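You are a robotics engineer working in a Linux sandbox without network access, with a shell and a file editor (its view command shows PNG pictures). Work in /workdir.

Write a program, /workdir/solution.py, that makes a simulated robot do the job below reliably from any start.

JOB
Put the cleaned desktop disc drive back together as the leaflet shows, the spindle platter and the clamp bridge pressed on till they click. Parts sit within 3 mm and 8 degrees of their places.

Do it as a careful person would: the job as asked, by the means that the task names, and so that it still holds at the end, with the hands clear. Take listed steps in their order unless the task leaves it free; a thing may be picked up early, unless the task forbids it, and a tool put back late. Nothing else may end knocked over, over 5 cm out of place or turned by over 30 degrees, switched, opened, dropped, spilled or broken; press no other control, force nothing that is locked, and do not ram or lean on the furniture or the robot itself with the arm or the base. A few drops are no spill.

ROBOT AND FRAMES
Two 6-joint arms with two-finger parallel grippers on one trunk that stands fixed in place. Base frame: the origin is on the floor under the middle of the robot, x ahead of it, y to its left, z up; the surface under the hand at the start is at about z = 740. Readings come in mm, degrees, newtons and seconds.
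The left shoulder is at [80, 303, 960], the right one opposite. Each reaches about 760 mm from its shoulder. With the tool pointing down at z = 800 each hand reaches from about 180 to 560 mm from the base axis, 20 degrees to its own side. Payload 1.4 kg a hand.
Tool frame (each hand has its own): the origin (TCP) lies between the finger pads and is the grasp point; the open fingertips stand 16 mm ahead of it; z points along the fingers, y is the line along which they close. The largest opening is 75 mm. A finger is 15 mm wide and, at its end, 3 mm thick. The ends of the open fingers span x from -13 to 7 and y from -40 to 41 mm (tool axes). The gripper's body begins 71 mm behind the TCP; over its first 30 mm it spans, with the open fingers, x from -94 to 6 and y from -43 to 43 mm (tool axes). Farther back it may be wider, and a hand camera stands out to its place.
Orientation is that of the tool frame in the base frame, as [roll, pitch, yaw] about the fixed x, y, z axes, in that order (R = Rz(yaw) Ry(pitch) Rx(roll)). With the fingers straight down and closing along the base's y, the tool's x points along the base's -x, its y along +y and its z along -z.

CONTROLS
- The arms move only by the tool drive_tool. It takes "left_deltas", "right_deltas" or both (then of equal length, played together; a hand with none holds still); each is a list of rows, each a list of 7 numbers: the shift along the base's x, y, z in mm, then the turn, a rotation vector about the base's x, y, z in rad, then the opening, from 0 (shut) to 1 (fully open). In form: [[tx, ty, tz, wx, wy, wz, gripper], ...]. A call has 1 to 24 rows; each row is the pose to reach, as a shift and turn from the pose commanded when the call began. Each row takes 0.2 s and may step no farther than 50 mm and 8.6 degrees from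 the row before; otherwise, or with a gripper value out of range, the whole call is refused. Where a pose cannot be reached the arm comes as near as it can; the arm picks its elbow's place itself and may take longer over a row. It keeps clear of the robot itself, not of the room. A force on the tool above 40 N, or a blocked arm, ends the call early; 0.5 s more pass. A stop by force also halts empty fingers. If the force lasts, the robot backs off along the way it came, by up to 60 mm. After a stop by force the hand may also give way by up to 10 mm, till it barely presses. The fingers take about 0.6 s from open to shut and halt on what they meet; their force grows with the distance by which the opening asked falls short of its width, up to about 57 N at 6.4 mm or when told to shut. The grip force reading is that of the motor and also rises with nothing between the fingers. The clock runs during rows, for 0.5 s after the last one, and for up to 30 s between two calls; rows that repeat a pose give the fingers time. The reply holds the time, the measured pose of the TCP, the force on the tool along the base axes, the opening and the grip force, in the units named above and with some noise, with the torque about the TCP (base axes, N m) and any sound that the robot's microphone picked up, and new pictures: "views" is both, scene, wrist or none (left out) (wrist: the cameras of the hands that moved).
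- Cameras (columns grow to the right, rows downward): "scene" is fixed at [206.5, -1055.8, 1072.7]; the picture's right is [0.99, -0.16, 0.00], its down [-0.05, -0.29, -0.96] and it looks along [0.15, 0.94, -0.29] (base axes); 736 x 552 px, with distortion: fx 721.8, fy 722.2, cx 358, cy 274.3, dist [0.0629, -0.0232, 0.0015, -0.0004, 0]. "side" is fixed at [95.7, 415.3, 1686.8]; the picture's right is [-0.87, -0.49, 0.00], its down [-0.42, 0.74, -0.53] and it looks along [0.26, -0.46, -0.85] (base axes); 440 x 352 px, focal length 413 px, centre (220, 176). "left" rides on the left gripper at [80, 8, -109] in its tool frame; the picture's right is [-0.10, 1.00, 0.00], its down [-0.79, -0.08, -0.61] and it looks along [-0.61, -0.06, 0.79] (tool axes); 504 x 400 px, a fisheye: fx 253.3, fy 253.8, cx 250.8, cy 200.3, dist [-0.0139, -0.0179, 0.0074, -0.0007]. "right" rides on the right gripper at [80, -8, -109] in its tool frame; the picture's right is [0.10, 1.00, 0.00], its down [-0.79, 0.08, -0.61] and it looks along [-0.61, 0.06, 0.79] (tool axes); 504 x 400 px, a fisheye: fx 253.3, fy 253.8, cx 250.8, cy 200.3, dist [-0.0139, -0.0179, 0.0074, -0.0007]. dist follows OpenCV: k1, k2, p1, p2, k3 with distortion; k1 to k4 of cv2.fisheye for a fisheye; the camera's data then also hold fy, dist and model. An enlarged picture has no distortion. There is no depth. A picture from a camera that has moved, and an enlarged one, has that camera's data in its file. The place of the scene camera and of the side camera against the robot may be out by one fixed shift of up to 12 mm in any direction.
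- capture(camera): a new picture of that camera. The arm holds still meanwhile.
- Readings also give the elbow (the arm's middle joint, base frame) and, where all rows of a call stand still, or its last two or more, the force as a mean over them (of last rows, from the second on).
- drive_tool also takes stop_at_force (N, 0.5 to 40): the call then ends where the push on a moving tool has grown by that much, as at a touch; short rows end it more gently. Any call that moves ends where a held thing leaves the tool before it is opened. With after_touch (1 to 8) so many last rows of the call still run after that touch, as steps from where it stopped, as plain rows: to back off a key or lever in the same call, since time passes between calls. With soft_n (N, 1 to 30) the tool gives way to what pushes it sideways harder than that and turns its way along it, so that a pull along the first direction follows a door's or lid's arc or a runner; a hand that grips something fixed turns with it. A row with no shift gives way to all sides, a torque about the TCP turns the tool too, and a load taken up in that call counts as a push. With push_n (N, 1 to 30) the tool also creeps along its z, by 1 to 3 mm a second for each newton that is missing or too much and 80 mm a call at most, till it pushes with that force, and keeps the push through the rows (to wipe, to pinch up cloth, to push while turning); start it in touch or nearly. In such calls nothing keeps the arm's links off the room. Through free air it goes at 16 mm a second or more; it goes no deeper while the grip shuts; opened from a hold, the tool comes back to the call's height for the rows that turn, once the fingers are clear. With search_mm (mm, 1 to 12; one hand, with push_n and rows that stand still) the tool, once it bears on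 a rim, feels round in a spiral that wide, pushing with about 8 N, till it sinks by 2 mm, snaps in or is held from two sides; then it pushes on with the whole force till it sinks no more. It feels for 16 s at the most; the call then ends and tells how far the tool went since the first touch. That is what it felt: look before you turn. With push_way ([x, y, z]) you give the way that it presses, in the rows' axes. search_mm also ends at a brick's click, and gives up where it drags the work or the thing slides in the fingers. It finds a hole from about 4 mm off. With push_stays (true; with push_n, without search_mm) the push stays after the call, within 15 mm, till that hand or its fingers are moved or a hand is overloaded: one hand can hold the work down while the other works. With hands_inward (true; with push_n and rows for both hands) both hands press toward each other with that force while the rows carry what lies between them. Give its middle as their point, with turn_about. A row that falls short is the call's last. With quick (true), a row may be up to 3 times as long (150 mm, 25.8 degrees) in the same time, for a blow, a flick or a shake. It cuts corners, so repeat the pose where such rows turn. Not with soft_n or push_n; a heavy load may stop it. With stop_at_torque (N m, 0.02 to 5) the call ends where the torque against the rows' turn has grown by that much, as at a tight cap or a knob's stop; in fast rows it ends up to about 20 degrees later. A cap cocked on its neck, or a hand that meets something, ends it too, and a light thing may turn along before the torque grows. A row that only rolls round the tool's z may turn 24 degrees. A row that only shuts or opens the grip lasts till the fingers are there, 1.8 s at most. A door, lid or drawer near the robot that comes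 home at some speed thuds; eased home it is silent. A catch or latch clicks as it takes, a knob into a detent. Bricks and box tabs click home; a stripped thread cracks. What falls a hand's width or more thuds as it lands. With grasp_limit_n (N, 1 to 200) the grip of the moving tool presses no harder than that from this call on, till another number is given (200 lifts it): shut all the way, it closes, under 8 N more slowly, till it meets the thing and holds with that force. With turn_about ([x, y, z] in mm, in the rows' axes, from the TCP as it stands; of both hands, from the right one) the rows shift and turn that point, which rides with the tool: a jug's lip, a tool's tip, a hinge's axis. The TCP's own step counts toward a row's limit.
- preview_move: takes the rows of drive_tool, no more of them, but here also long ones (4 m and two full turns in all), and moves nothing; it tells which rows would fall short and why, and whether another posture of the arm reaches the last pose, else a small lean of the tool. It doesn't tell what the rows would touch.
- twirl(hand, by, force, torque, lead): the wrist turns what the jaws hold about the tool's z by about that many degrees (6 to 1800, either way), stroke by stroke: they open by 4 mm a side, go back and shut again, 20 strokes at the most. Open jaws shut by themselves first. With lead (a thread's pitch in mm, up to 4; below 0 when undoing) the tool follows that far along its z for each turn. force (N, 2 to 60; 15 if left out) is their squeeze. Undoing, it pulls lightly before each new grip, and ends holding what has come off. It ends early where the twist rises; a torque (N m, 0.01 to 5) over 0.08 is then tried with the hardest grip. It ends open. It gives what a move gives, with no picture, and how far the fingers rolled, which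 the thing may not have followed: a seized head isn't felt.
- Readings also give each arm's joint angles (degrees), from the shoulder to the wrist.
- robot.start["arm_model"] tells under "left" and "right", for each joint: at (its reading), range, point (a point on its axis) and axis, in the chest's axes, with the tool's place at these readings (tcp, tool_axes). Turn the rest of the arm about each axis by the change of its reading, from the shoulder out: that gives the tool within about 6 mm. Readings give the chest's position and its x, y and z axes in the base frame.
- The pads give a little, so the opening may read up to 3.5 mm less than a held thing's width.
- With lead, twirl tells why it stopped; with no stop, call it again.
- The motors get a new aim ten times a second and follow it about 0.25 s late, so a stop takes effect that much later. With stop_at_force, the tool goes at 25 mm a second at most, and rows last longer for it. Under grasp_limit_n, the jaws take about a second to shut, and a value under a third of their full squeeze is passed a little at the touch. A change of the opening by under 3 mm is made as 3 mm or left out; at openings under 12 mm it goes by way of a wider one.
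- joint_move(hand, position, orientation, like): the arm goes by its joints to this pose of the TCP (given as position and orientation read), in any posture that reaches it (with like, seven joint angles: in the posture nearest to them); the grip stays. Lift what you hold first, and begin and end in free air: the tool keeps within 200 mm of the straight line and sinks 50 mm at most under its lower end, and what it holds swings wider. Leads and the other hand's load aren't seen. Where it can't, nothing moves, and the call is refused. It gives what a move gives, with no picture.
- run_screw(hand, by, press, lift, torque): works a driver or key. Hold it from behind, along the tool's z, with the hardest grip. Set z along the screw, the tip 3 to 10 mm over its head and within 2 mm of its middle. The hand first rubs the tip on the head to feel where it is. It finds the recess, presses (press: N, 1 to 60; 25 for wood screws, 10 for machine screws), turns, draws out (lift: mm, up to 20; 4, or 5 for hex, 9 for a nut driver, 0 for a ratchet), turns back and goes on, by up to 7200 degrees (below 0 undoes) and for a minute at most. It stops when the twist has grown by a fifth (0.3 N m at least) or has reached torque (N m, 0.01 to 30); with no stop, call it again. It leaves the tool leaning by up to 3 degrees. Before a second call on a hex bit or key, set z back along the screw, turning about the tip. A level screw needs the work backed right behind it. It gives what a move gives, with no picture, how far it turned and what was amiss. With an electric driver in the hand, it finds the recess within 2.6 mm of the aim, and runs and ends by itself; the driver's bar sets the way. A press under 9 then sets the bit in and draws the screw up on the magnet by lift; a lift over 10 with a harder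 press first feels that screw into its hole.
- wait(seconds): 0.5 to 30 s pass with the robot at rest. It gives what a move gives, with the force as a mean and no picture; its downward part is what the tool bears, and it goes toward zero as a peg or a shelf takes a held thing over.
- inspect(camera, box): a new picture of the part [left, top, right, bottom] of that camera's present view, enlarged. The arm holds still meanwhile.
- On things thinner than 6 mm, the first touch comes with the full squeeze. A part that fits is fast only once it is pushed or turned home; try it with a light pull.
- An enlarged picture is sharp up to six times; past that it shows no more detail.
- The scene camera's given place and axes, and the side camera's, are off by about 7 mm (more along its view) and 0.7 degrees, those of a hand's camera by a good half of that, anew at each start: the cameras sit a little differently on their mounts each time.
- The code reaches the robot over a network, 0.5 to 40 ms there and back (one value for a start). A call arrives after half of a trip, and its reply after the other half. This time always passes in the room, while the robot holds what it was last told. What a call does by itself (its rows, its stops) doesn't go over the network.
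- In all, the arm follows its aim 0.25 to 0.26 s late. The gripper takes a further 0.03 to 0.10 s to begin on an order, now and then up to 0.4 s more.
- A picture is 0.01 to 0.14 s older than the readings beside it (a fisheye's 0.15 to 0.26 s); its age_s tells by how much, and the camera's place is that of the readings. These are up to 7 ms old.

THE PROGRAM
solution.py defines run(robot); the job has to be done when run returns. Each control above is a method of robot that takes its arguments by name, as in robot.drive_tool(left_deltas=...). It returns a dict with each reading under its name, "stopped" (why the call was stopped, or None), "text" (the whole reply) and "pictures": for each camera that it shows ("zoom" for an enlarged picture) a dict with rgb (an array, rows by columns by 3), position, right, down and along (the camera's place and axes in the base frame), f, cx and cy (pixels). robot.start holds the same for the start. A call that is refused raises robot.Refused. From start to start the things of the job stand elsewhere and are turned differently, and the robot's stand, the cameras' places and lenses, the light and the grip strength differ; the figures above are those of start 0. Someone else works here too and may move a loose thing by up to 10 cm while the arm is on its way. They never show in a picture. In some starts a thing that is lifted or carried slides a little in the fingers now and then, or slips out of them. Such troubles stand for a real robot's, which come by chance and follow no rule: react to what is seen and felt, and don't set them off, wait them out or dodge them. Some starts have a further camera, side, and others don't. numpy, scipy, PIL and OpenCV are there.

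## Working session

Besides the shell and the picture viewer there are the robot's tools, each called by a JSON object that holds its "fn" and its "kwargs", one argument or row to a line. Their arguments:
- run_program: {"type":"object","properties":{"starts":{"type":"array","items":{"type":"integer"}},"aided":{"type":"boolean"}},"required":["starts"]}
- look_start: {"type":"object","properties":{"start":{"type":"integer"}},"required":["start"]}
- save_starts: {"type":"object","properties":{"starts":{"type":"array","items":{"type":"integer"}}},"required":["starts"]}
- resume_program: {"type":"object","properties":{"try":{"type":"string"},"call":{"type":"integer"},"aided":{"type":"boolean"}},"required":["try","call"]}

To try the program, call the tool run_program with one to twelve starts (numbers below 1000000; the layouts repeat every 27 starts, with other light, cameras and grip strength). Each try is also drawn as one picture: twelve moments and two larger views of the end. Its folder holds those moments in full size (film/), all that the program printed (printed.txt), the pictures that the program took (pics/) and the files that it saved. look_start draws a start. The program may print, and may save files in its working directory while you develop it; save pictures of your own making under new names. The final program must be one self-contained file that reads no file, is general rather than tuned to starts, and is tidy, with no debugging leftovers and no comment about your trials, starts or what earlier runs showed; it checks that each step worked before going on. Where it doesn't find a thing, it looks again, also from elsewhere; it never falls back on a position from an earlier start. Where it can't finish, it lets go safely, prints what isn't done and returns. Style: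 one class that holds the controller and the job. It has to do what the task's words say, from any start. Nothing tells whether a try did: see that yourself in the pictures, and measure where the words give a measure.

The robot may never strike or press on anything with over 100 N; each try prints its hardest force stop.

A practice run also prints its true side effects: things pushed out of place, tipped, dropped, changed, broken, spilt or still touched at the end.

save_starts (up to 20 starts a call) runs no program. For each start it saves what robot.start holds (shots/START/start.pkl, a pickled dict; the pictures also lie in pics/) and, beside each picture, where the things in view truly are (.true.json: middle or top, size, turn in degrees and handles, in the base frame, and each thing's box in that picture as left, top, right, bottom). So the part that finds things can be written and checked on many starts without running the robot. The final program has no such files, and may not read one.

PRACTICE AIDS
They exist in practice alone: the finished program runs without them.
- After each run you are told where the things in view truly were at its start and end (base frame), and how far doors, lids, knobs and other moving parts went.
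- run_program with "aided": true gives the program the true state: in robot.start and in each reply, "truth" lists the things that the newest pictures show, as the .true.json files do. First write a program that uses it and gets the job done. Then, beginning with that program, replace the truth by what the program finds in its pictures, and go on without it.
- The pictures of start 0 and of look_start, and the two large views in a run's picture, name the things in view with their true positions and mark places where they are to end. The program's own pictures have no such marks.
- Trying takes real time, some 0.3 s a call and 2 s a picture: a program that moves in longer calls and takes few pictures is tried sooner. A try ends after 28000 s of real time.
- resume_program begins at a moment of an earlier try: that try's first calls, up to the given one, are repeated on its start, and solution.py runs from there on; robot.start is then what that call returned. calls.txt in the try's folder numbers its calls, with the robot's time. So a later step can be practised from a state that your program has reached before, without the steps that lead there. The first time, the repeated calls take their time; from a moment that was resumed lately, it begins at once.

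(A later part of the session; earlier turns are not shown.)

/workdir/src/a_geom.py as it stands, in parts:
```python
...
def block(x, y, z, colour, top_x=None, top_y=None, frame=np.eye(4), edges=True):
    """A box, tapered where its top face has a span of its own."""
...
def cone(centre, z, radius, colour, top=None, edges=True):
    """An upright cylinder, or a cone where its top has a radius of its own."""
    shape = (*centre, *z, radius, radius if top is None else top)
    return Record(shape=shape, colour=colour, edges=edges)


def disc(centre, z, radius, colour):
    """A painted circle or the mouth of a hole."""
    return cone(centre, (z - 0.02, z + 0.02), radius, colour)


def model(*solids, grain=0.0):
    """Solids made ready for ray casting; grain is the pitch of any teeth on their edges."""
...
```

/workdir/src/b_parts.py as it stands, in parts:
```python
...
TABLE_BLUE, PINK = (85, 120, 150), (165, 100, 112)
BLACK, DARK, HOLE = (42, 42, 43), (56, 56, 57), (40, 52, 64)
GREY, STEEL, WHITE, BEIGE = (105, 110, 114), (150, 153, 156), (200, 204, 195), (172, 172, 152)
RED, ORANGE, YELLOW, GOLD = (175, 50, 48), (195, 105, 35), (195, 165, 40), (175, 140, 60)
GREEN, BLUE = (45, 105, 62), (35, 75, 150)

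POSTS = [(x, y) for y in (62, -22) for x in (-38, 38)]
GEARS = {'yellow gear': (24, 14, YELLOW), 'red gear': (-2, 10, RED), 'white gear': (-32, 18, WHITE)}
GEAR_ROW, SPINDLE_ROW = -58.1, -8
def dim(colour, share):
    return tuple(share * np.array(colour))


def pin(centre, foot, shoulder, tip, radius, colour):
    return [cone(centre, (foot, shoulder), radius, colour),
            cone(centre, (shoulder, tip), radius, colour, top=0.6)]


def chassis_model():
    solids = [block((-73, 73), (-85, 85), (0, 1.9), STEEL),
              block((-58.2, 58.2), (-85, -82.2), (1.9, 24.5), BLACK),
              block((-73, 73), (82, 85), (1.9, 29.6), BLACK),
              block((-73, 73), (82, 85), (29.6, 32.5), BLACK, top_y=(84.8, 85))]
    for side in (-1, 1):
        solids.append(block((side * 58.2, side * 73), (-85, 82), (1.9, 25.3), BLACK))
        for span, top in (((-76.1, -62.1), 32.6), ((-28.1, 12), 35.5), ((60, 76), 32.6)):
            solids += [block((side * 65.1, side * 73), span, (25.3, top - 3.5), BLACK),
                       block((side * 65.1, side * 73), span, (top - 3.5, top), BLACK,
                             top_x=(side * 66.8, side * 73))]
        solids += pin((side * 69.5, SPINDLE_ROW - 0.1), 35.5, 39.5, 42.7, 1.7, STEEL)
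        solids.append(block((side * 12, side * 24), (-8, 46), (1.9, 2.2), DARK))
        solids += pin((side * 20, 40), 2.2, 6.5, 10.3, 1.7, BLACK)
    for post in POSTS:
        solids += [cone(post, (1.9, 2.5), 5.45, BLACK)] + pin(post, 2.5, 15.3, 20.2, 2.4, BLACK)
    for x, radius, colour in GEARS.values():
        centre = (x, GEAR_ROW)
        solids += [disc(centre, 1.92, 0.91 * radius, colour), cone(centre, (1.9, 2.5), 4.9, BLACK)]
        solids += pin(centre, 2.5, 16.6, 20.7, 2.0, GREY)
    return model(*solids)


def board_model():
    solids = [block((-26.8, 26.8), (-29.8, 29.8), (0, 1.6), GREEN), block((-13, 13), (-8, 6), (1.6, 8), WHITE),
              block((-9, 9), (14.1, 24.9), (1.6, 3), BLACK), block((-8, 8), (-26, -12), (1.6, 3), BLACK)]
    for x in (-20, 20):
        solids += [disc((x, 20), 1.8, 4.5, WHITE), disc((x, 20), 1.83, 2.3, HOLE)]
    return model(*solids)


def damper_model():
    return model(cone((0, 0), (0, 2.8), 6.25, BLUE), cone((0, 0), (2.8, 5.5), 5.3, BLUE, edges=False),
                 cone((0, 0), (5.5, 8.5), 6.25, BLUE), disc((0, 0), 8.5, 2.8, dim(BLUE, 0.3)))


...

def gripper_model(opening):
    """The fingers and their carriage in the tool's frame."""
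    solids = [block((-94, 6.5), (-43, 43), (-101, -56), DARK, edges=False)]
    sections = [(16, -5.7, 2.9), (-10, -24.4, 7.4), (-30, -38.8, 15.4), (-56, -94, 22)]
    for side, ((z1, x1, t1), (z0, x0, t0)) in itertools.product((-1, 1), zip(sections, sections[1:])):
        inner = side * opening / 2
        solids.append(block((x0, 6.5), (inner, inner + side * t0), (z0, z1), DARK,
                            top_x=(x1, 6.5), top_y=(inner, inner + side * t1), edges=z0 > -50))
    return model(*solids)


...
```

```bash
cd /workdir; cat src/f_core.py src/g_plan.py
```

```text
# ---------------------------------------------------------------- the controller

UP = np.array([0.0, 0.0, 1.0])
ON_TABLE = spread((3, 3, 0.3), (0.3, 0.3, 3))
IN_HAND = spread(1.5, 4)


class DriveAssembly:
    """Finds the parts, keeps an estimate of them and of the arms' errors, and builds the drive."""

    def __init__(self, robot):
        self.robot, self.reply = robot, robot.start
        self.kinds = {kind.name: kind for kind in drive_parts()}
        for kind in self.kinds.values():
            kind.reliefs = reliefs_of(kind.body)
            kind.grasps, kind.families = grasps_of(kind)
        self.doubt = np.zeros((0, 0))
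        self.things = []
        self.arms = [self.new_arm('left', 1), self.new_arm('right', -1)]

    # ------------------------------------------------------------ the estimate

    def new_block(self, covariance):
        self.doubt = block_diag(self.doubt, covariance)
        return np.arange(len(self.doubt) - len(covariance), len(self.doubt))

    def new_arm(self, hand, side):
        start = self.robot.start
        links = links_of(start['arm_model'][hand], np.array(start['chest position']))
        tool, lens = read_tool(start, hand), start['pictures'][hand]
        joints = backward(links, tool)[0]
        return Record(hand=hand, side=side, links=links, lens=lens, mount=inverse(tool) @ camera_place(lens),
                      errors=np.zeros(len(ARM_DOUBTS)), block=self.new_block(np.diag(ARM_DOUBTS ** 2)),
                      joints=joints, home=joints, looked_from=joints, opening=75.0,
                      width=start[hand + '_grip_width'], load=None)

    def new_thing(self, kind, place, covariance):
        thing = Record(kind=kind, pose=place, holder=None, block=self.new_block(covariance), seat=None)
        self.things.append(thing)
        return thing

    def reset(self, thing, holder, place, covariance):
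        """Start a thing's estimate afresh at a place in the base frame, riding on holder."""
        thing.holder, thing.pose = holder, inverse(self.where(holder)) @ place
        self.doubt[thing.block, :] = self.doubt[:, thing.block] = 0
        self.loosen(thing, covariance)

    def loosen(self, thing, covariance):
        self.doubt[np.ix_(thing.block, thing.block)] += covariance

    def where(self, item):
        """The pose of an arm's tool or of a thing in the base frame."""
        if item is None:
            return np.eye(4)
        if hasattr(item, 'hand'):
            return tool_at(item, item.joints)
        return self.where(item.holder) @ item.pose

    def camera(self, arm):
        return nudged(self.where(arm) @ arm.mount, arm.errors[MOUNT])

    def influence(self, item):
        """How each number of the estimate moves an item, as steps in the base frame."""
        steps = np.zeros((6, len(self.doubt)))
        if hasattr(item, 'hand'):
            tool = self.where(item)
            changed = [tool_at(item, item.joints, item.errors + 1e-4 * way) for way in np.eye(len(item.errors))]
            steps[:, item.block] = adjoint(tool) @ np.array([step_between(tool, c) for c in changed]).T / 1e-4
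        elif item is not None:
            steps = self.influence(item.holder)
            steps[:, item.block] += adjoint(self.where(item))
        return steps

    def sighting(self, arm, item):
        """An item's pose in an arm's camera, and how each number of the estimate changes it."""
        camera, place = self.camera(arm), self.where(item)
        steps = self.influence(item) - self.influence(arm)
        steps[:, arm.block[MOUNT]] -= adjoint(camera)
        return inverse(camera) @ place, adjoint(inverse(place)) @ steps

    def absorb(self, arm, item, found):
        """Correct the estimate by a fit (an iterated Kalman step)."""
        damping = np.linalg.inv(np.eye(6) + found.information @ found.bias)
        information, pull = damping @ found.information, damping @ found.pull
        done = np.zeros(len(self.doubt))
        for _ in range(2):
            expected, slope = self.sighting(arm, item)
            gain = self.doubt @ slope.T @ np.linalg.inv(np.eye(6) + information @ slope @ self.doubt @ slope.T)
            step = gain @ (information @ (step_between(expected, found.place) + slope @ done) + pull) - done
            done += step
            for other in self.arms:
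                other.errors += step[other.block]
            for thing in self.things:
                thing.pose = nudged(thing.pose, step[thing.block])
        self.doubt -= gain @ information @ slope @ self.doubt
        self.doubt = (self.doubt + self.doubt.T) / 2

    def forget_play(self, arm):
        """The play in an arm is another after each move."""
        travel = np.degrees(np.abs(arm.joints - arm.looked_from)) @ [1, 1, 1, 0.5, 0.5, 0.3]
        keep = np.exp(-travel / 40) * (1 - 0.04 * min(1.0, travel))
        play = arm.block[PLAY]
        arm.errors[PLAY] *= keep
        self.doubt[play, :] *= keep
        self.doubt[:, play] *= keep
        self.doubt[play, play] += (1 - keep ** 2) * ARM_DOUBTS[PLAY] ** 2
        arm.looked_from = arm.joints

    # ------------------------------------------------------------ looking

    def take(self, reply):
        self.reply = reply
        for arm in self.arms:
            if arm.hand + '_position' in reply:
                arm.joints = backward(arm.links, read_tool(reply, arm.hand))[0]
                arm.width = reply[arm.hand + '_grip_width']
        return reply

    def zoom(self, arm, box):
        picture = self.robot.inspect(camera=arm.hand, box=[int(v) for v in box])['pictures']['zoom']
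        arm.joints = backward(arm.links, camera_place(picture) @ inverse(arm.mount))[0]
        self.forget_play(arm)
        return view_of(picture)

    def zoom_on(self, arm, points, border=8):
        """An enlarged picture that shows these points of the base frame."""
        size = np.array(arm.lens['rgb'].shape[1::-1])
        pixels = np.clip(fisheye_pixels(arm.lens, apply(inverse(self.camera(arm)), points)), 0, size)
        half = np.clip(np.ptp(pixels, axis=0).max() / 2 + border, 32, 125)
        middle = np.clip((pixels.min(0) + pixels.max(0)) / 2, half, size - half)
        return self.zoom(arm, np.r_[middle - half, middle + half])

    def scene_for(self, arm, but):
        """Everything known, apart from one item, as models in an arm's camera."""
        back = inverse(self.camera(arm))
        scene = [(thing.kind.body, back @ self.where(thing)) for thing in self.things if thing is not but]
        return scene + [(gripper_model(arm.width), back @ self.where(arm))] * (but is not arm)

    def fit_item(self, arm, view, item, extra=0, yaws=(0,)):
        body = gripper_model(arm.width) if item is arm else item.kind.body
        expected, slope = self.sighting(arm, item)
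        covariance = 1.5 * slope @ self.doubt @ slope.T + spread(0.7, 0.5) + extra
        return fit(view, body, expected, covariance, self.scene_for(arm, item), yaws)

    def measure(self, arm, view, item):
        """Correct the estimate by what a picture shows of an item; tells whether it showed."""
        found = self.fit_item(arm, view, item)
        good = found is not None and found.match > (0.8 if item is arm else item.kind.match)
        if good:
            self.absorb(arm, item, found)
        return good

    def look(self, arm, thing, focus=None):
        self.forget_play(arm)
        expected, slope = self.sighting(arm, thing)
        unsure = np.sqrt(np.linalg.eigvalsh(slope[:3] @ self.doubt @ slope[:3].T)[-1]) / np.linalg.norm(expected[:3, 3])
        points = apply(self.where(thing), thing.kind.body.points) if focus is None else focus
        return self.measure(arm, self.zoom_on(arm, points, 6 + 2 * unsure * arm.lens['f']), thing)

    def look_at_fingers(self, arm):
        tips = apply(self.where(arm), [(0, side * (arm.width / 2 + 8), z) for side in (-1, 1) for z in (16, -25)])
        return self.measure(arm, self.zoom_on(arm, tips, 15), arm)

    # ------------------------------------------------------------ moving

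    def run_rows(self, arm, readings, hold=2, pace=25, **options):
        """Drive through tool poses as the arm reads them; tells whether it got to the end."""
        origin = last = forward(arm.links, arm.joints)
        path = []
        for reading in readings:
            shift, turn = reading[:3, 3] - last[:3, 3], rotation_vector(reading[:3, :3] @ last[:3, :3].T)
            count = int(max(np.linalg.norm(shift) / pace, np.linalg.norm(turn) / np.radians(7.5))) + 1
            path += [pose(last[:3, 3] + shift * share, rotation(turn * share) @ last[:3, :3])
                     for share in np.arange(1, count + 1) / count]
            last = reading
        path += [last] * hold
        for first in range(0, len(path), 24):
            rows = [[*(step[:3, 3] - origin[:3, 3]).tolist(), *rotation_vector(step[:3, :3] @ origin[:3, :3].T).tolist(),
                     arm.opening / 75] for step in path[first:first + 24]]
            if self.take(self.robot.drive_tool(**{arm.hand + '_deltas': rows}, **options))['stopped']:
                return False
            origin = path[first + len(rows) - 1]
        return True

    def go(self, arm, tools, **options):
        """Drive the tool through true poses."""
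        joints = joints_for(arm, np.array(tools).reshape(-1, 4, 4))[0]
        return self.run_rows(arm, forward(arm.links, np.clip(joints, *arm.links.limits.T)), **options)

    def set_fingers(self, arm, opening, hold=2, **options):
        arm.opening = float(np.clip(opening, 0, 75))
        return self.run_rows(arm, [], hold=hold, **options)

    def gaps(self, points, margin, but=()):
        """How far points are above the table and all that stands on it."""
        gaps = points[..., 2] - TABLE_Z
        low, high = points.reshape(-1, 3).min(0), points.reshape(-1, 3).max(0)
        for thing in self.things:
            place, reach = self.where(thing), thing.kind.body.radius + margin + 5
            near = np.all((place[:2, 3] > low[:2] - reach) & (place[:2, 3] < high[:2] + reach))
            if near and not any(thing is other for other in but):
                gaps = np.minimum(gaps, gaps_over(thing.kind.reliefs, place, points, margin))
        return gaps

    def travel(self, arm, target, margin=18):
        """Rise, cross over everything in between and come down at the target."""
        goal = np.clip(joints_for(arm, target)[0], *arm.links.limits.T)
        count = int(np.degrees(np.abs(goal - arm.joints)) @ [1, 1, 1, 0.5, 0.4, 0.4] / 1.5) + 2
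        tools = tool_at(arm, np.linspace(arm.joints, goal, count))
        points = gripper_points(round(max(arm.width, arm.opening)))
        if arm.load:
            points = np.vstack([points, apply(arm.load.pose, outline(arm.load.kind.body, 1e3 * UP, 8)[0])])
        swept = points @ tools[:, :3, :3].transpose(0, 2, 1) + tools[:, None, :3, 3]
        levels = tools[:, 2, 3] + margin - self.gaps(swept, WIDE, [arm.load]).min(1)
        levels[[0, -1]] = np.maximum(levels[[0, -1]], tools[[0, -1], 2, 3])
        tools[:, 2, 3] = np.minimum(np.maximum.accumulate(levels), np.maximum.accumulate(levels[::-1])[::-1])
        return self.go(arm, [*thinned(tools), target])

    # ------------------------------------------------------------ choosing grasps

    def posture_costs(self, arm, kind, places):
        """The cost of each grasp of a kind at each of these places, clearance aside."""
        tools = np.asarray(places)[..., None, :, :] @ np.array([grasp.tool for grasp in kind.grasps])
        raised = tools.copy()
        raised[..., 2, 3] += HOVER
        return (np.maximum(posture_cost(arm, tools), posture_cost(arm, raised))
                + [grasp.cost / 2 for grasp in kind.grasps])

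    def grasp_costs(self, arm, thing, place, but=()):
        """The cost of each grasp of a thing at a place; infinite where the gripper has no room."""
        costs = self.posture_costs(arm, thing.kind, place)
        usable = np.flatnonzero(np.isfinite(costs))
        if len(usable):
            points = apply(place, np.array([thing.kind.grasps[index].points for index in usable]))
            tight, roomy = (self.gaps(points, margin, [thing, *but]).min(1) for margin in (TIGHT, ROOMY))
            costs[usable] += np.where(tight < -0.5, np.inf, np.where(roomy < -0.5, 0.8, 0))
        return costs

    def best_transfer(self, thing, source, goal, but=()):
        """The cheapest way for one arm to take a thing from source to goal, or None."""
        best = None
        for arm in self.arms:
            taking = self.grasp_costs(arm, thing, source, but)
            if np.isfinite(taking).any():
                giving = self.grasp_costs(arm, thing, goal, but)
                for family in thing.kind.families:
                    first, second = family[taking[family].argmin()], family[giving[family].argmin()]
                    cost = taking[first] + giving[second]
                    if cost < (best.cost if best else np.inf):
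                        best = Record(cost=cost, arm=arm, take=thing.kind.grasps[first],
                                      give=thing.kind.grasps[second], goal=goal)
        return best

    # ------------------------------------------------------------ taking and putting down

    def miss(self, arm, target):
        return target[:3, 3] - self.where(arm)[:3, 3]

    def sink(self, arm, target, step=2.0, tolerance=0.8):
        """Come down through free air in short corrected steps, which keeps the joints' friction steady."""
        for _ in range(25):
            miss = self.miss(arm, target)
            if miss[2] > -0.6 and np.hypot(*miss[:2]) < tolerance:
                return True
            left = max(0.0, -miss[2] - max(step, -miss[2] - 3 * step))
            self.go(arm, [shifted(target, UP * left)], hold=1, pace=4)
            tolerance += 0.1 * (left == 0)
        return False

    def shift(self, arm, shift, **options):
        return self.run_rows(arm, [shifted(forward(arm.links, arm.joints), shift)], **options)

    def lower(self, arm, level, give=4.0):
        """Go straight down to a level; tells by how much something held the tool up."""
        held_up = 0.0
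        while held_up < give and self.where(arm)[2, 3] > level + 0.3:
            height = self.where(arm)[2, 3] - level
            drop = float(np.clip(height, 1.0, 3.0))
            self.shift(arm, -UP * drop, hold=1, pace=1.6)
            held_up = max(0.0, held_up + drop - (height - self.where(arm)[2, 3] + level))
        return self.where(arm)[2, 3] - level

    def pick(self, arm, thing, grasp):
        """Take a thing up; tells whether it is in the hand."""
        def target():
            return self.where(thing) @ grasp.tool

        arm.opening = grasp.opening
        self.travel(arm, shifted(target(), UP * HOVER))
        if not self.look(arm, thing):
            return False
        self.go(arm, [shifted(target(), UP * (thing.kind.body.high[2] - grasp.level + 6))])
        if not self.look(arm, thing):
            return False
        self.sink(arm, shifted(target(), UP * 1.0), tolerance=1.2)
        self.lower(arm, target()[2, 3], give=2)
        self.set_fingers(arm, 0, hold=6, grasp_limit_n=thing.kind.squeeze)
        arm.load = thing
        self.reset(thing, arm, self.where(thing), IN_HAND)
        self.go(arm, [shifted(self.where(arm), UP * 25)], pace=6)
        return self.look(arm, thing)

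    def tool_for(self, thing, goal, grasp):
        """Where the tool must be for the thing that it holds to be at goal."""
        if thing.kind.turns is None:
            twist = grasp.tool[:3, :3] @ thing.pose[:3, :3]
            goal = goal @ pose(yaw=np.degrees(np.arctan2(twist[1, 0] - twist[0, 1], twist[0, 0] + twist[1, 1])))
        return goal @ inverse(thing.pose)

    def let_go(self, arm, holder, covariance):
        thing, arm.load = arm.load, None
        self.reset(thing, holder, self.where(thing), covariance)
        self.set_fingers(arm, arm.width + 7, hold=4, grasp_limit_n=200)

    def set_down(self, arm, thing, goal, grasp):
        """Stand the held thing on the table."""
        self.travel(arm, shifted(self.tool_for(thing, goal, grasp), UP * 15))
        self.loosen(thing, IN_HAND)
        self.look(arm, thing)
        target = self.tool_for(thing, goal, grasp)
        self.sink(arm, shifted(target, UP * 5), tolerance=4)
        self.lower(arm, target[2, 3] - 6, give=3)
        self.let_go(arm, None, ON_TABLE)
        self.reset(thing, None, levelled(thing.pose, TABLE_Z), ON_TABLE)
        self.go(arm, [shifted(self.where(arm), UP * HOVER)], pace=10)
        return self.look(arm, thing)

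    def insert(self, arm, thing, base, seat, grasp):
        """Bring the held thing over its seat on base and let it down onto it."""
        kind = thing.kind

        def target(height):
            return shifted(self.tool_for(thing, self.where(base) @ seat, grasp), UP * height)

        def look():
            self.loosen(thing, IN_HAND)
            around = apply(self.where(base) @ seat, [(x, y, 5) for x in (-50, 50) for y in (-50, 50)])
            return self.look(arm, thing) and self.look(arm, base, around)

        self.travel(arm, target(kind.entry + 18))
        look()
        self.sink(arm, target(kind.entry + 7), tolerance=1.5)
        look()
        self.sink(arm, target(kind.entry + 0.5), tolerance=0.6)
        print('  entry miss', self.miss(arm, target(kind.entry)))
        left = self.lower(arm, target(-1)[2, 3])
        print('  left', left, self.miss(arm, target(0)), self.reply[arm.hand + '_wrist_force'], self.reply['text'].count('sound'))
        return left
```

```bash
cd /workdir; cat dev/debug.py dev/x3.py dev/off.py dev/env.py dev/build.py dev/truth.py dev/m.sh dev/montage.py dev/plot.py dev/vis.py; ls runs
```

```text
import time, pickle
np.set_printoptions(precision=1,suppress=True,linewidth=190)
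NAMES={'drive chassis':'chassis','controller board':'board','rubber damper':'damper','motor deck':'deck','laser pickup':'pickup','large gear':'white gear','small gear':'red gear','medium gear':'yellow gear','disc loader':'loader','clamp disc':'clamp','spindle platter':'platter','clamp bridge':'bridge'}
def truth_pose(t):
    zc=t['centre'][2]-t['size'][2]/2 if t['tilt'] else t['foot_top_z'][0]
    return pose([t['centre'][0],t['centre'][1],zc],yaw=t['yaw'])
def fmt(e): return '%s %s'%(e[:3],np.degrees(e[3:]))
class Debug(DriveAssembly):
    count=0; verbose=True; log=[]; t0=time.time()
    def fit_item(self,arm,view,item,*a,**k):
        expected,slope=self.sighting(arm,item)
        f=super().fit_item(arm,view,item,*a,**k); name='fingers' if item is arm else item.kind.name
        Debug.count+=1; im=(255*(view.image[...,::-1]/255)**.75).astype(np.uint8).copy()
        if f:
            for p,m,w in zip(project(view,apply(f.place,f.edges.points)),f.miss,f.weight):
                cv2.circle(im,tuple(np.rint(p*16).astype(int)),14,(0,255,0) if abs(m)<1 and w>0.05*f.weight.max() else (0,0,255),-1,cv2.LINE_AA,4)
        cv2.imwrite('f%03d_%s.jpg'%(Debug.count,name.replace(' ','')),im)
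        if self.verbose: print('   f%03d %s %s'%(Debug.count,arm.hand[0],name),'none' if not f else 'm=%.2f n=%d %s'%(f.match,f.support,fmt(step_between(expected,f.place))))
        if f: Debug.log.append(dict(n=Debug.count,hand=arm.hand,name=name,joints=arm.joints,place=f.place,information=f.information,match=f.match,expected=expected,f=view.f,centre=view.centre,held=getattr(item,'holder',None) is arm,scene=[(t.kind.name,inverse(self.camera(arm))@self.where(t)) for t in self.things if t is not item],tool=inverse(self.camera(arm))@self.where(arm),width=arm.width,jpg=cv2.imencode('.jpg',view.image[...,::-1].astype(np.uint8),[1,95])[1]))
        return f
    def from_truth(self):
        for t in self.robot.start['truth']:
            if t['name'] in NAMES: self.new_thing(self.kinds[NAMES[t['name']]],truth_pose(t),spread((.5,.5,.3),(.3,.3,.5)) if not t['tilt'] else spread(3,6))
    def named(self,name): return [t for t in self.things if t.kind.name==name]
    def dump(self): pickle.dump(Debug.log,open('fits.pkl','wb'))

class Timed:
    def __init__(s,r): s.r=r; s.start=r.start; s.Refused=r.Refused; s.T={}
    def __getattr__(s,n):
        def f(**k):
            t=time.time(); o=getattr(s.r,n)(**k); e=s.T.setdefault(n,[0,0,0]); e[0]+=1; e[1]+=time.time()-t; e[2]+=len(k.get('left_deltas',k.get('right_deltas',[]))); return o
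        return f
def run(robot):
    j=Debug(robot); j.from_truth(); ch=j.named('chassis')[0]
    first=[(t.pose[:2,3].copy(),t.kind.body.radius) for t in j.things if t.kind.name in('board','loader','bridge','deck')]
    for arm in j.arms:
        j.look_at_fingers(arm)
        for n in ('board','bridge','loader','deck','chassis'):
            t=j.named(n)[0]; u=fisheye_pixels(arm.lens,apply(inverse(j.camera(arm)),t.pose[None,:3,3]))[0]
            if 30<u[0]<470 and 30<u[1]<290: j.look(arm,t)
    def park(arm): j.travel(arm,tool_at(arm,arm.home))
    def use(arm):
        for o in j.arms:
            if o is not arm and np.abs(o.joints-o.home).max()>.1: park(o)
    def sound(): return [l for l in j.reply['text'].split('\n') if not l.startswith(('left','right','chest','t:'))]
    try:
      for kind in list(j.kinds.values())[1:]:
        for k,seat in enumerate(kind.seats):
            base=j.named(kind.base)[0]
            cands=[t for t in j.named(kind.name) if t.seat is None]
            th=min(cands,key=lambda t:np.linalg.norm(t.pose[:2,3]-ch.pose[:2,3]))
            def direct(src):
                opts=[(j.best_transfer(th,src,j.where(base)@seat@pose(yaw=y)),y) for y in (kind.turns or (0,))]
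                return min(((p,y) for p,y in opts if p),key=lambda e:e[0].cost,default=(None,0))
            p,y=direct(th.pose)
            if p is None or p.cost>4:
                spots=[(x,yy) for x in range(310,480,25) for yy in range(-400,400,25) if all(np.linalg.norm(np.array([x,yy])-c)>r+kind.body.radius+5 for c,r in first+[(j.where(t)[:2,3],t.kind.body.radius) for t in j.things if t is not th])]
                spots=sorted(spots,key=lambda s:np.hypot(s[0]-350,s[1]))[:8]; best=None
                for s_ in spots:
                    for yaw in range(0,360,30) if kind.turns else (0,):
                        mid=pose((*s_,TABLE_Z),yaw=yaw); a=j.best_transfer(th,th.pose,mid)
                        b=a and direct(mid)[0]
                        if b and (best is None or a.cost+b.cost<best[0]): best=(a.cost+b.cost,a)
                if best is None and p is None: print('NO WAY',kind.name); continue
                if best:
                    a=best[1]; print('relay',kind.name,a.arm.hand,a.take.tilt,a.goal[:3,3],'%.1f'%best[0]); use(a.arm)
                    ok=j.pick(a.arm,th,a.take); print('  pick',ok,a.arm.width)
                    j.set_down(a.arm,th,a.goal,a.give); p,y=direct(th.pose)
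            print('==',kind.name,k,p.arm.hand,'tilt',p.take.tilt,'w',p.take.width,'cost %.1f'%p.cost,'t=%.0f'%j.reply['t'],'real %.0f'%(time.time()-Debug.t0)); use(p.arm); arm=p.arm
            ok=j.pick(arm,th,p.take); print('  pick',ok,arm.width,j.reply[arm.hand+'_grasp_force'],fmt(step_between(inverse(p.take.tool),th.pose)))
            if not ok: return
            S=seat@pose(yaw=y); j.insert(arm,th,base,S,p.give)
            if kind.clicks:
                for i in range(8):
                    j.shift(arm,-UP*4,hold=2,pace=4); print('  press',j.where(arm)[:3,3],j.reply[arm.hand+'_wrist_force'],sound())
                    if 'click' in j.reply['text']: break
                j.shift(arm,UP*4*i,hold=2,pace=8)
            j.let_go(arm,base,spread(2,3)); j.go(arm,[shifted(j.where(arm),UP*HOVER)],pace=10)
            j.look(arm,base); j.look(arm,th); th.seat=k
            print('  seated',fmt(step_between(S,th.pose)),th.pose[:3,3])
      for a in j.arms: park(a)
    finally: j.dump()
exec(open('/workdir/dev/env.py').read())
from truth import truth
exec(open('/workdir/dev/debug.py').read())
def offline(s):
    st=pickle.load(open(f'/workdir/shots/{s}/start.pkl','rb')); st['truth']=truth(s)
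    j=Debug(Record(start=st)); j.from_truth(); return j
import os,glob
exec(compile(''.join(open(f).read() for f in sorted(glob.glob('/workdir/src/[a-z]_*.py'))),'src','exec'))
exec(open('/workdir/dev/vis.py').read())
np.set_printoptions(precision=2,suppress=True,linewidth=190)
NAMES={'drive chassis':'chassis','controller board':'board','rubber damper':'damper','motor deck':'deck','laser pickup':'pickup','large gear':'white gear','small gear':'red gear','medium gear':'yellow gear','disc loader':'loader','clamp disc':'clamp','spindle platter':'platter','clamp bridge':'bridge'}
import sys,glob
src=''.join(open(f).read() for f in sorted(glob.glob('/workdir/src/[a-z]_*.py')))
for extra in sys.argv[1:]: src+='\n\n'+open('/workdir/dev/'+extra+'.py').read()
open('/workdir/solution.py','w').write(src); compile(src,'solution.py','exec'); print(len(src.splitlines()),'lines')
import json,glob
def truth(s):
    out={}
    for f in sorted(glob.glob(f'/workdir/shots/{s}/pics/*.true.json')):
        for t in json.load(open(f))['things']:
            out[(t['name'],tuple(t['centre']))]=t
    return list(out.values())
#!/bin/bash
# m.sh run cols size n1 n2 ...
d=$(ls -d /workdir/runs/$1_start* | head -1); [ -d /workdir/runs/$1 ] && d=/workdir/runs/$1; c=$2; s=$3; shift 3; fs=""
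for n in "$@"; do fs="$fs $(ls $d/f$(printf %03d $n)_*.jpg)"; done
python3 /workdir/dev/montage.py /workdir/view/a.png $c $s $s $fs
import sys, cv2, numpy as np
def montage(imgs, cols, out, size=None, labels=None):
    if size is None: size=(max(i.shape[1] for i in imgs), max(i.shape[0] for i in imgs))
    rows=(len(imgs)+cols-1)//cols
    M=np.zeros((rows*size[1],cols*size[0],3),np.uint8)
    for k,i in enumerate(imgs):
        s=min(size[0]/i.shape[1],size[1]/i.shape[0])
        j=cv2.resize(i,None,fx=s,fy=s,interpolation=cv2.INTER_AREA if s<1 else cv2.INTER_CUBIC) if abs(s-1)>1e-6 else i.copy()
        j=j[:size[1],:size[0]].copy()
        if labels: cv2.putText(j,str(labels[k]),(3,16),0,0.55,(0,255,255),2)
        M[k//cols*size[1]:k//cols*size[1]+j.shape[0],k%cols*size[0]:k%cols*size[0]+j.shape[1]]=j
    cv2.imwrite(out,M)
if __name__=='__main__':
    out=sys.argv[1]; cols=int(sys.argv[2]); w=int(sys.argv[3]); h=int(sys.argv[4])
    fs=sys.argv[5:]
    montage([cv2.imread(f) for f in fs],cols,out,(w,h),[f.split('/')[-1][:-4] for f in fs])
import cv2,numpy as np
def panel(series,title='',w=400,h=300,line=False,xl=None,yl=None):
    im=np.full((h,w,3),255,np.uint8); X=np.concatenate([np.ravel(s[0]) for s in series]); Y=np.concatenate([np.ravel(s[1]) for s in series])
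    x0,x1=xl or (X.min(),X.max()); y0,y1=yl or (Y.min(),Y.max()); cols=[(255,0,0),(0,0,255),(0,150,0),(0,150,200),(150,0,150),(0,0,0)]
    tr=lambda x,y:(int(30+(x-x0)/(x1-x0+1e-9)*(w-40)),int(h-20-(y-y0)/(y1-y0+1e-9)*(h-40)))
    cv2.line(im,tr(x0,0),tr(x1,0),(200,200,200)); cv2.line(im,tr(0,y0),tr(0,y1),(200,200,200))
    for (x,y),c in zip(series,cols):
        P=[tr(a,b) for a,b in zip(x,y)]
        for p in P: cv2.circle(im,p,2,c,-1)
        if line:
            for p,q in zip(P,P[1:]): cv2.line(im,p,q,c)
    cv2.putText(im,'%s x %.2f..%.2f y %.2f..%.2f'%(title,x0,x1,y0,y1),(2,12),0,.42,(0,0,0)); return im
def grid(ims,cols,out='/workdir/view/a.png'):
    ims=list(ims)
    while len(ims)%cols: ims.append(ims[0]*0)
    cv2.imwrite(out,np.vstack([np.hstack(ims[i:i+cols]) for i in range(0,len(ims),cols)]))
import pickle,glob,sys,time
sys.path.insert(0,'/workdir/dev')
from montage import montage
def load_views(name=None):
    out=[]
    for f in sorted(glob.glob('/workdir/runs/*/views.pkl')):
        for v in pickle.load(open(f,'rb')):
            if name is None or v['name']==name: v['src']=f.split('/')[-2]; out.append(v)
    return out
def campose(p):
    A=np.c_[p['right'],p['down'],p['along']]; u,s,vt=np.linalg.svd(A); return pose(p['position'],u@vt)
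def draw(view,f,z=1,gamma=.75):
    im=(255*(view.image[...,::-1]/255)**gamma).astype(np.uint8); im=cv2.resize(im,None,fx=z,fy=z,interpolation=cv2.INTER_CUBIC)
    for ff in (f if isinstance(f,list) else [f]):
        if ff is None: continue
        px=project(view,apply(ff.place,ff.edges.points))
        for p,m,w in zip(px,ff.miss,ff.weight):
            cv2.circle(im,tuple(np.rint(((p+.5)*z-.5)*16).astype(int)),14,(0,255,0) if abs(m)<1 and w>0.25*ff.weight.max()*.2 else (0,0,255),-1,cv2.LINE_AA,4)
    return im
def rectify(view,place,z,half,s):
    xs=np.arange(-half[0],half[0],1/s); ys=np.arange(half[1],-half[1],-1/s); X,Y=np.meshgrid(xs,ys)
    u=project(view,apply(place,np.dstack([X,Y,X*0+z]))).astype(np.float32)
    im=cv2.remap((255*(view.image[...,::-1]/255)**.75).astype(np.uint8),u,None,cv2.INTER_CUBIC)
    o=im.copy()
    for x in range(-int(half[0]//10)*10,int(half[0]),10):
        c=int((x+half[0])*s); cv2.line(o,(c,0),(c,len(ys)),(0,255,255),1); cv2.putText(im,str(x),(c+2,12),0,.4,(0,0,255)); cv2.putText(o,str(x),(c+2,12),0,.4,(0,0,255))
    for y in range(-int(half[1]//10)*10,int(half[1]),10):
        c=int((half[1]-y)*s); cv2.line(o,(0,c),(len(xs),c),(0,255,255),1); cv2.putText(im,str(y),(0,c-2),0,.4,(0,0,255)); cv2.putText(o,str(y),(0,c-2),0,.4,(0,0,255))
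    return cv2.addWeighted(im,.65,o,.35,0)
def truth_pose(t):
    zc=t['centre'][2]-t['size'][2]/2 if t['tilt'] else t['foot_top_z'][0]
    return pose([t['centre'][0],t['centre'][1],zc],yaw=t['yaw'])
002_start1
004_start4
005_start0
006_start16
006_start26
007_start0
007_start15
007_start17
007_start23
007_start9
008_start6
009_start6
010_start6
011_start6
012_start21
013_start21
014_start1
014_start2
014_start3
014_start5
015_start2
015_start21
015_start3
016_start21
016_start3
016_start5
017_start2
```

View /workdir/view/a.png

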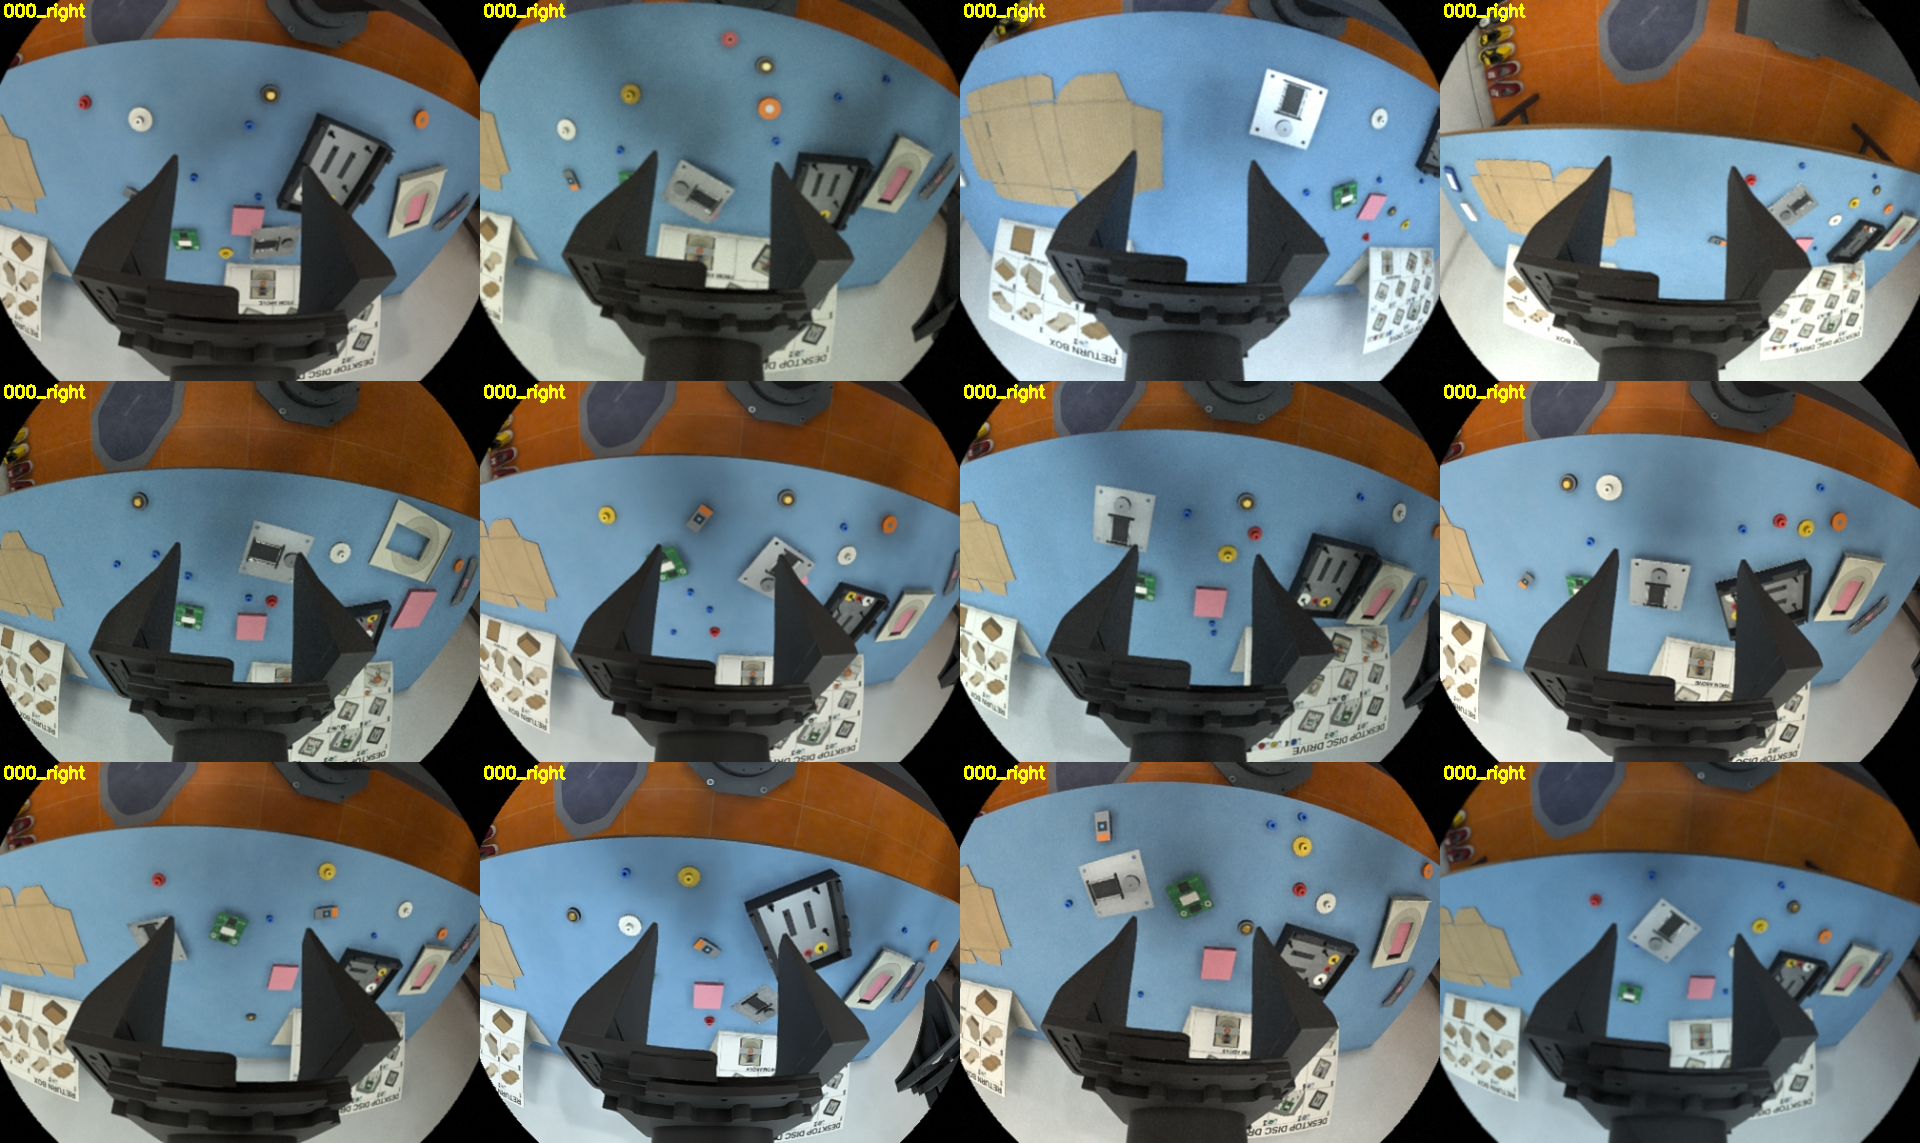

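```bash
cd /workdir; cp -r src src_old_1; python3 - <<'EOF'
import re
p='src/b_parts.py'; s=open(p).read()
a=s.index("def pin("); b=s.index("def gripper_model")
s=s[:a]+'''def pin(centre, foot, shoulder, tip, radius, colour):
    return [cone(centre, (foot, shoulder), radius, colour),
            cone(centre, (shoulder, tip), radius, colour, top=0.3 * radius)]


def chassis_model():
    solids = [block((-73, 73), (-85, 85), (0.6, 3), STEEL),
              block((-58.2, 58.2), (-85, -82.2), (3, 25.6), BLACK),
              block((-73, 73), (82, 85), (3, 30.7), BLACK),
              block((-73, 73), (82, 85), (30.7, 33.6), BLACK, top_y=(84.8, 85))]
    for side in (-1, 1):
        solids.append(block((side * 58.2, side * 73), (-85, 82), (3, 26.4), BLACK))
        for span, top in (((-76.1, -62.1), 33.7), ((-28.1, 12), 36.6), ((60, 76), 33.7)):
            solids += [block((side * 65.1, side * 73), span, (26.4, top - 3.5), BLACK),
                       block((side * 65.1, side * 73), span, (top - 3.5, top), BLACK,
                             top_x=(side * 66.8, side * 73))]
        solids += pin((side * 69.5, SPINDLE_ROW), 36.6, 40.6, 43.8, 1.7, STEEL)
        solids.append(block((side * 12, side * 24), (-8, 46), (3, 3.3), DARK))
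        solids += pin((side * 20, 40), 3.3, 7.6, 11.4, 1.7, BLACK)
    for post in POSTS:
        solids += [cone(post, (3, 3.6), 5.45, BLACK)] + pin(post, 3.6, 16.4, 21.3, 2.5, BLACK)
    for x, radius, colour in GEARS.values():
        centre = (x, GEAR_ROW)
        solids += [disc(centre, 3.02, 0.91 * radius, colour), cone(centre, (3, 3.6), 4.9, BLACK)]
        solids += pin(centre, 3.6, 17.7, 21.8, 2.0, GREY)
    return model(*solids)


def board_model():
    solids = [block((-26.8, 26.8), (-29.8, 29.8), (0, 1.6), GREEN), block((-13, 13), (-8, 6), (1.6, 8), WHITE),
              block((-9, 9), (14.1, 24.9), (1.6, 3), BLACK), block((-8, 8), (-26, -12), (1.6, 3), BLACK)]
    for x in (-20, 20):
        solids += [disc((x, 20), 1.8, 4.5, WHITE), disc((x, 20), 1.83, 2.3, HOLE)]
    return model(*solids)


def damper_model():
    return model(cone((0, 0), (0.2, 3.1), 6.5, BLUE), cone((0, 0), (3.1, 5.9), 5.5, BLUE, edges=False),
                 cone((0, 0), (5.9, 8.7), 6.5, BLUE), disc((0, 0), 9, 2.93, dim(BLUE, 0.3)))


def gear_model(radius, colour):
    teeth = np.add(dim(colour, 0.5), dim(TABLE_BLUE, 0.4))
    return model(cone((0, 0), (0, 5), radius + 1.55, teeth), disc((0, 0), 5, radius + 0.1, colour),
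                 cone((0, 0), (5, 14.7), 6.5, colour), disc((0, 0), 15, 2.35, dim(colour, 0.25)), grain=3.3)


def deck_model():
    solids = [block((-47.8, 47.8), (-50.8, 50.8), (0.6, 1.2), STEEL),
              cone((0, -27), (1.2, 8.75), 13, dim(STEEL, 0.75)), *pin((0, -27), 8.75, 14.3, 16.2, 1.5, STEEL),
              block((-14, 14), (-4, 40), (1.2, 1.4), DARK),
              block((-22, 22), (-7.9, -5), (1.2, 6.55), BLACK), block((-22, 22), (41.1, 44), (1.2, 6.55), BLACK)]
    solids += [disc((x, y - 19), 1.2, 3.26, HOLE) for x, y in POSTS]
    solids += [block((x - 1.4, x + 1.4), (-5, 41.1), (3, 5.6), STEEL, edges=False) for x in (-17, 17)]
    return model(*solids)


def platter_model():
    return model(cone((0, 0), (0, 7), 14, dim(BLACK, 0.8), edges=False), disc((0, 0), 0.1, 14, dim(BLACK, 0.8)),
                 disc((0, 0), 7.2, 13.64, dim(GREY, 0.8)), disc((0, 0), 7.25, 10.45, BLACK),
                 cone((0, 0), (8.4, 11), 7.33, GOLD, top=5))


def pickup_model():
    return model(block((-22, 22), (-11, 11), (3.6, 8.6), GREY),
                 block((-13.5, 13.5), (-10.9, 10.9), (0, 3.6), GREY, top_x=(-15, 15), edges=False),
                 block((-7.05, 7.05), (-7.05, 7.05), (8.6, 9.55), BLACK), disc((0, 0), 9.7, 2.83, LENS),
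                 block((11.1, 21.7), (-9.1, 9.1), (8.6, 9.1), ORANGE))


def loader_model():
    plate = (7.4, 13)
    return model(block((-63.6, 63.6), (-84.1, -81.2), (0.8, 19), BEIGE),
                 block((-25.8, 25.8), (-81.2, -29.3), plate, BEIGE), block((-25.8, 25.8), (65.3, 85), plate, BEIGE),
                 block((-64, -25.8), (-81.2, 85), plate, BEIGE), block((25.8, 64), (-81.2, 85), plate, BEIGE))


def bridge_model():
    solids = [block((-73, 73), (-20, 20), (0.7, 1.5), STEEL), disc((0, 0), 1.5, 14, dim(PINK, 0.8))]
    for side in (-1, 1):
        solids += [block((-62, 62), (side * 18.65, side * 20), (1.5, 7.6), STEEL),
                   disc((side * 69.5, 0), 1.5, 2.3, HOLE)]
    return model(*solids)


def clamp_model():
    return model(cone((0, 0), (0, 3.6), 11, GREY, top=13, edges=False), cone((0, 0), (3.6, 11.1), 16.5, ORANGE),
                 cone((0, 0), (11.1, 12.1), 16.5, ORANGE, top=15.7), disc((0, 0), 12.1, 6, dim(STEEL, 0.85)))


'''+s[b:]
s=s.replace("GREEN, BLUE = (45, 105, 62), (35, 75, 150)","GREEN, BLUE, LENS = (45, 105, 62), (35, 75, 150), (70, 150, 205)")
open(p,'w').write(s)
EOF
cat dev/x7.py dev/x6.py; cat runs/014_start2/printed.txt | head -60; ls runs/014_start2 | head -20; cat runs/014_start2/calls.txt | head -10
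```

```text
def run(robot):
    j=Debug(robot); j.from_truth(); Debug.verbose=False; arm=j.arms[1]; take=j.take
    def t(r):
        if r['stopped']: print('STOP',r['stopped'],'|',[l for l in r['text'].split('\n') if not l.startswith(('left','right','chest','t:'))])
        return take(r)
    j.take=t
    for q in ([-39.17,60.42,54.04,63.1,78.73,88.84],[-40,40,90,50,90,90],[-55,40,90,50,90,100],[-55,30,110,40,90,0],[-65,30,100,50,90,-40],[-65,50,60,70,90,-40],[-65,50,60,70,90,100]):
        T=tool_at(arm,np.radians(q)); T[2,3]=max(T[2,3],830); ok=j.travel(arm,T); print(q,T[:3,3],ok,np.degrees(arm.joints),j.reply['t'])
    print(j.reply['text'])
def run(robot):
    j=Debug(robot); j.from_truth(); ch=j.named('chassis')[0]; Debug.verbose=False; out=[]; rng=np.random.default_rng(0)
    best=None
    for arm in j.arms:
        for tilt in (0,15,30):
            for yaw in range(0,360,15):
                T=j.where(ch)@pose((0,0,85))@pose(yaw=yaw)@pose(axes=rotation([0,-np.radians(tilt),0]))@DOWNWARD; c=posture_cost(arm,T)+tilt/30
                if best is None or c<best[0]: best=(c,arm,T)
    c,arm,T=best; print(arm.hand,c); j.look_at_fingers(arm); j.travel(arm,T); j.look(arm,ch); j.go(arm,[T]); j.look(arm,ch)
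    cmd=arm.joints.copy(); c0=cmd.copy(); P=forward(arm.links,cmd)
    def drive(new,rows,hold):
        nonlocal cmd
        O=forward(arm.links,cmd); path=[forward(arm.links,cmd+(new-cmd)*(i+1)/rows) for i in range(rows)]; path+=path[-1:]*hold
        R=[[*(s[:3,3]-O[:3,3]).tolist(),*rotation_vector(s[:3,:3]@O[:3,:3].T).tolist(),1] for s in path]
        j.take(robot.drive_tool(**{arm.hand+'_deltas':R})); cmd=new
        out.append(dict(cmd=cmd.copy(),q=arm.joints.copy(),rows=rows,hold=hold,t=j.reply['t'],F=j.reply[arm.hand+'_wrist_force'],raw=j.reply[arm.hand+'_joint angles']))
    around=lambda:apply(j.where(ch),[(x,y,5) for x in (-55,55) for y in (-55,55)])
    try:
        for i in range(330):
            if i<120: new=c0+np.radians(rng.uniform(-1,1,6)*[.8,.8,.8,.9,.9,.9]); drive(new,1,int(rng.integers(0,3)))
            else:
                if i%14==8 or i==120: way=np.where(cmd>c0,-1,1)
                drive(cmd+np.radians(way*rng.uniform(0,.25,6)),1,int(rng.integers(0,2)))
            if i<50 or 120<=i<180:
                v=j.zoom_on(arm,around()); f=j.fit_item(arm,v,ch); out[-1].update(q2=arm.joints.copy(),place=f.place,match=f.match,camera=j.camera(arm))
    finally: pickle.dump(dict(out=out,arm=arm,ch=j.where(ch)),open('id.pkl','wb'))
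begin 2776.5 insp 4.5 wait 5.3 2869 2
calls.txt
film
film.png
pics
printed.txt
solution.py
1 0.0 s inspect
2 0.1 s inspect
3 0.1 s inspect
4 0.1 s inspect
5 0.1 s inspect
6 0.2 s inspect
7 10.7 s wait
```

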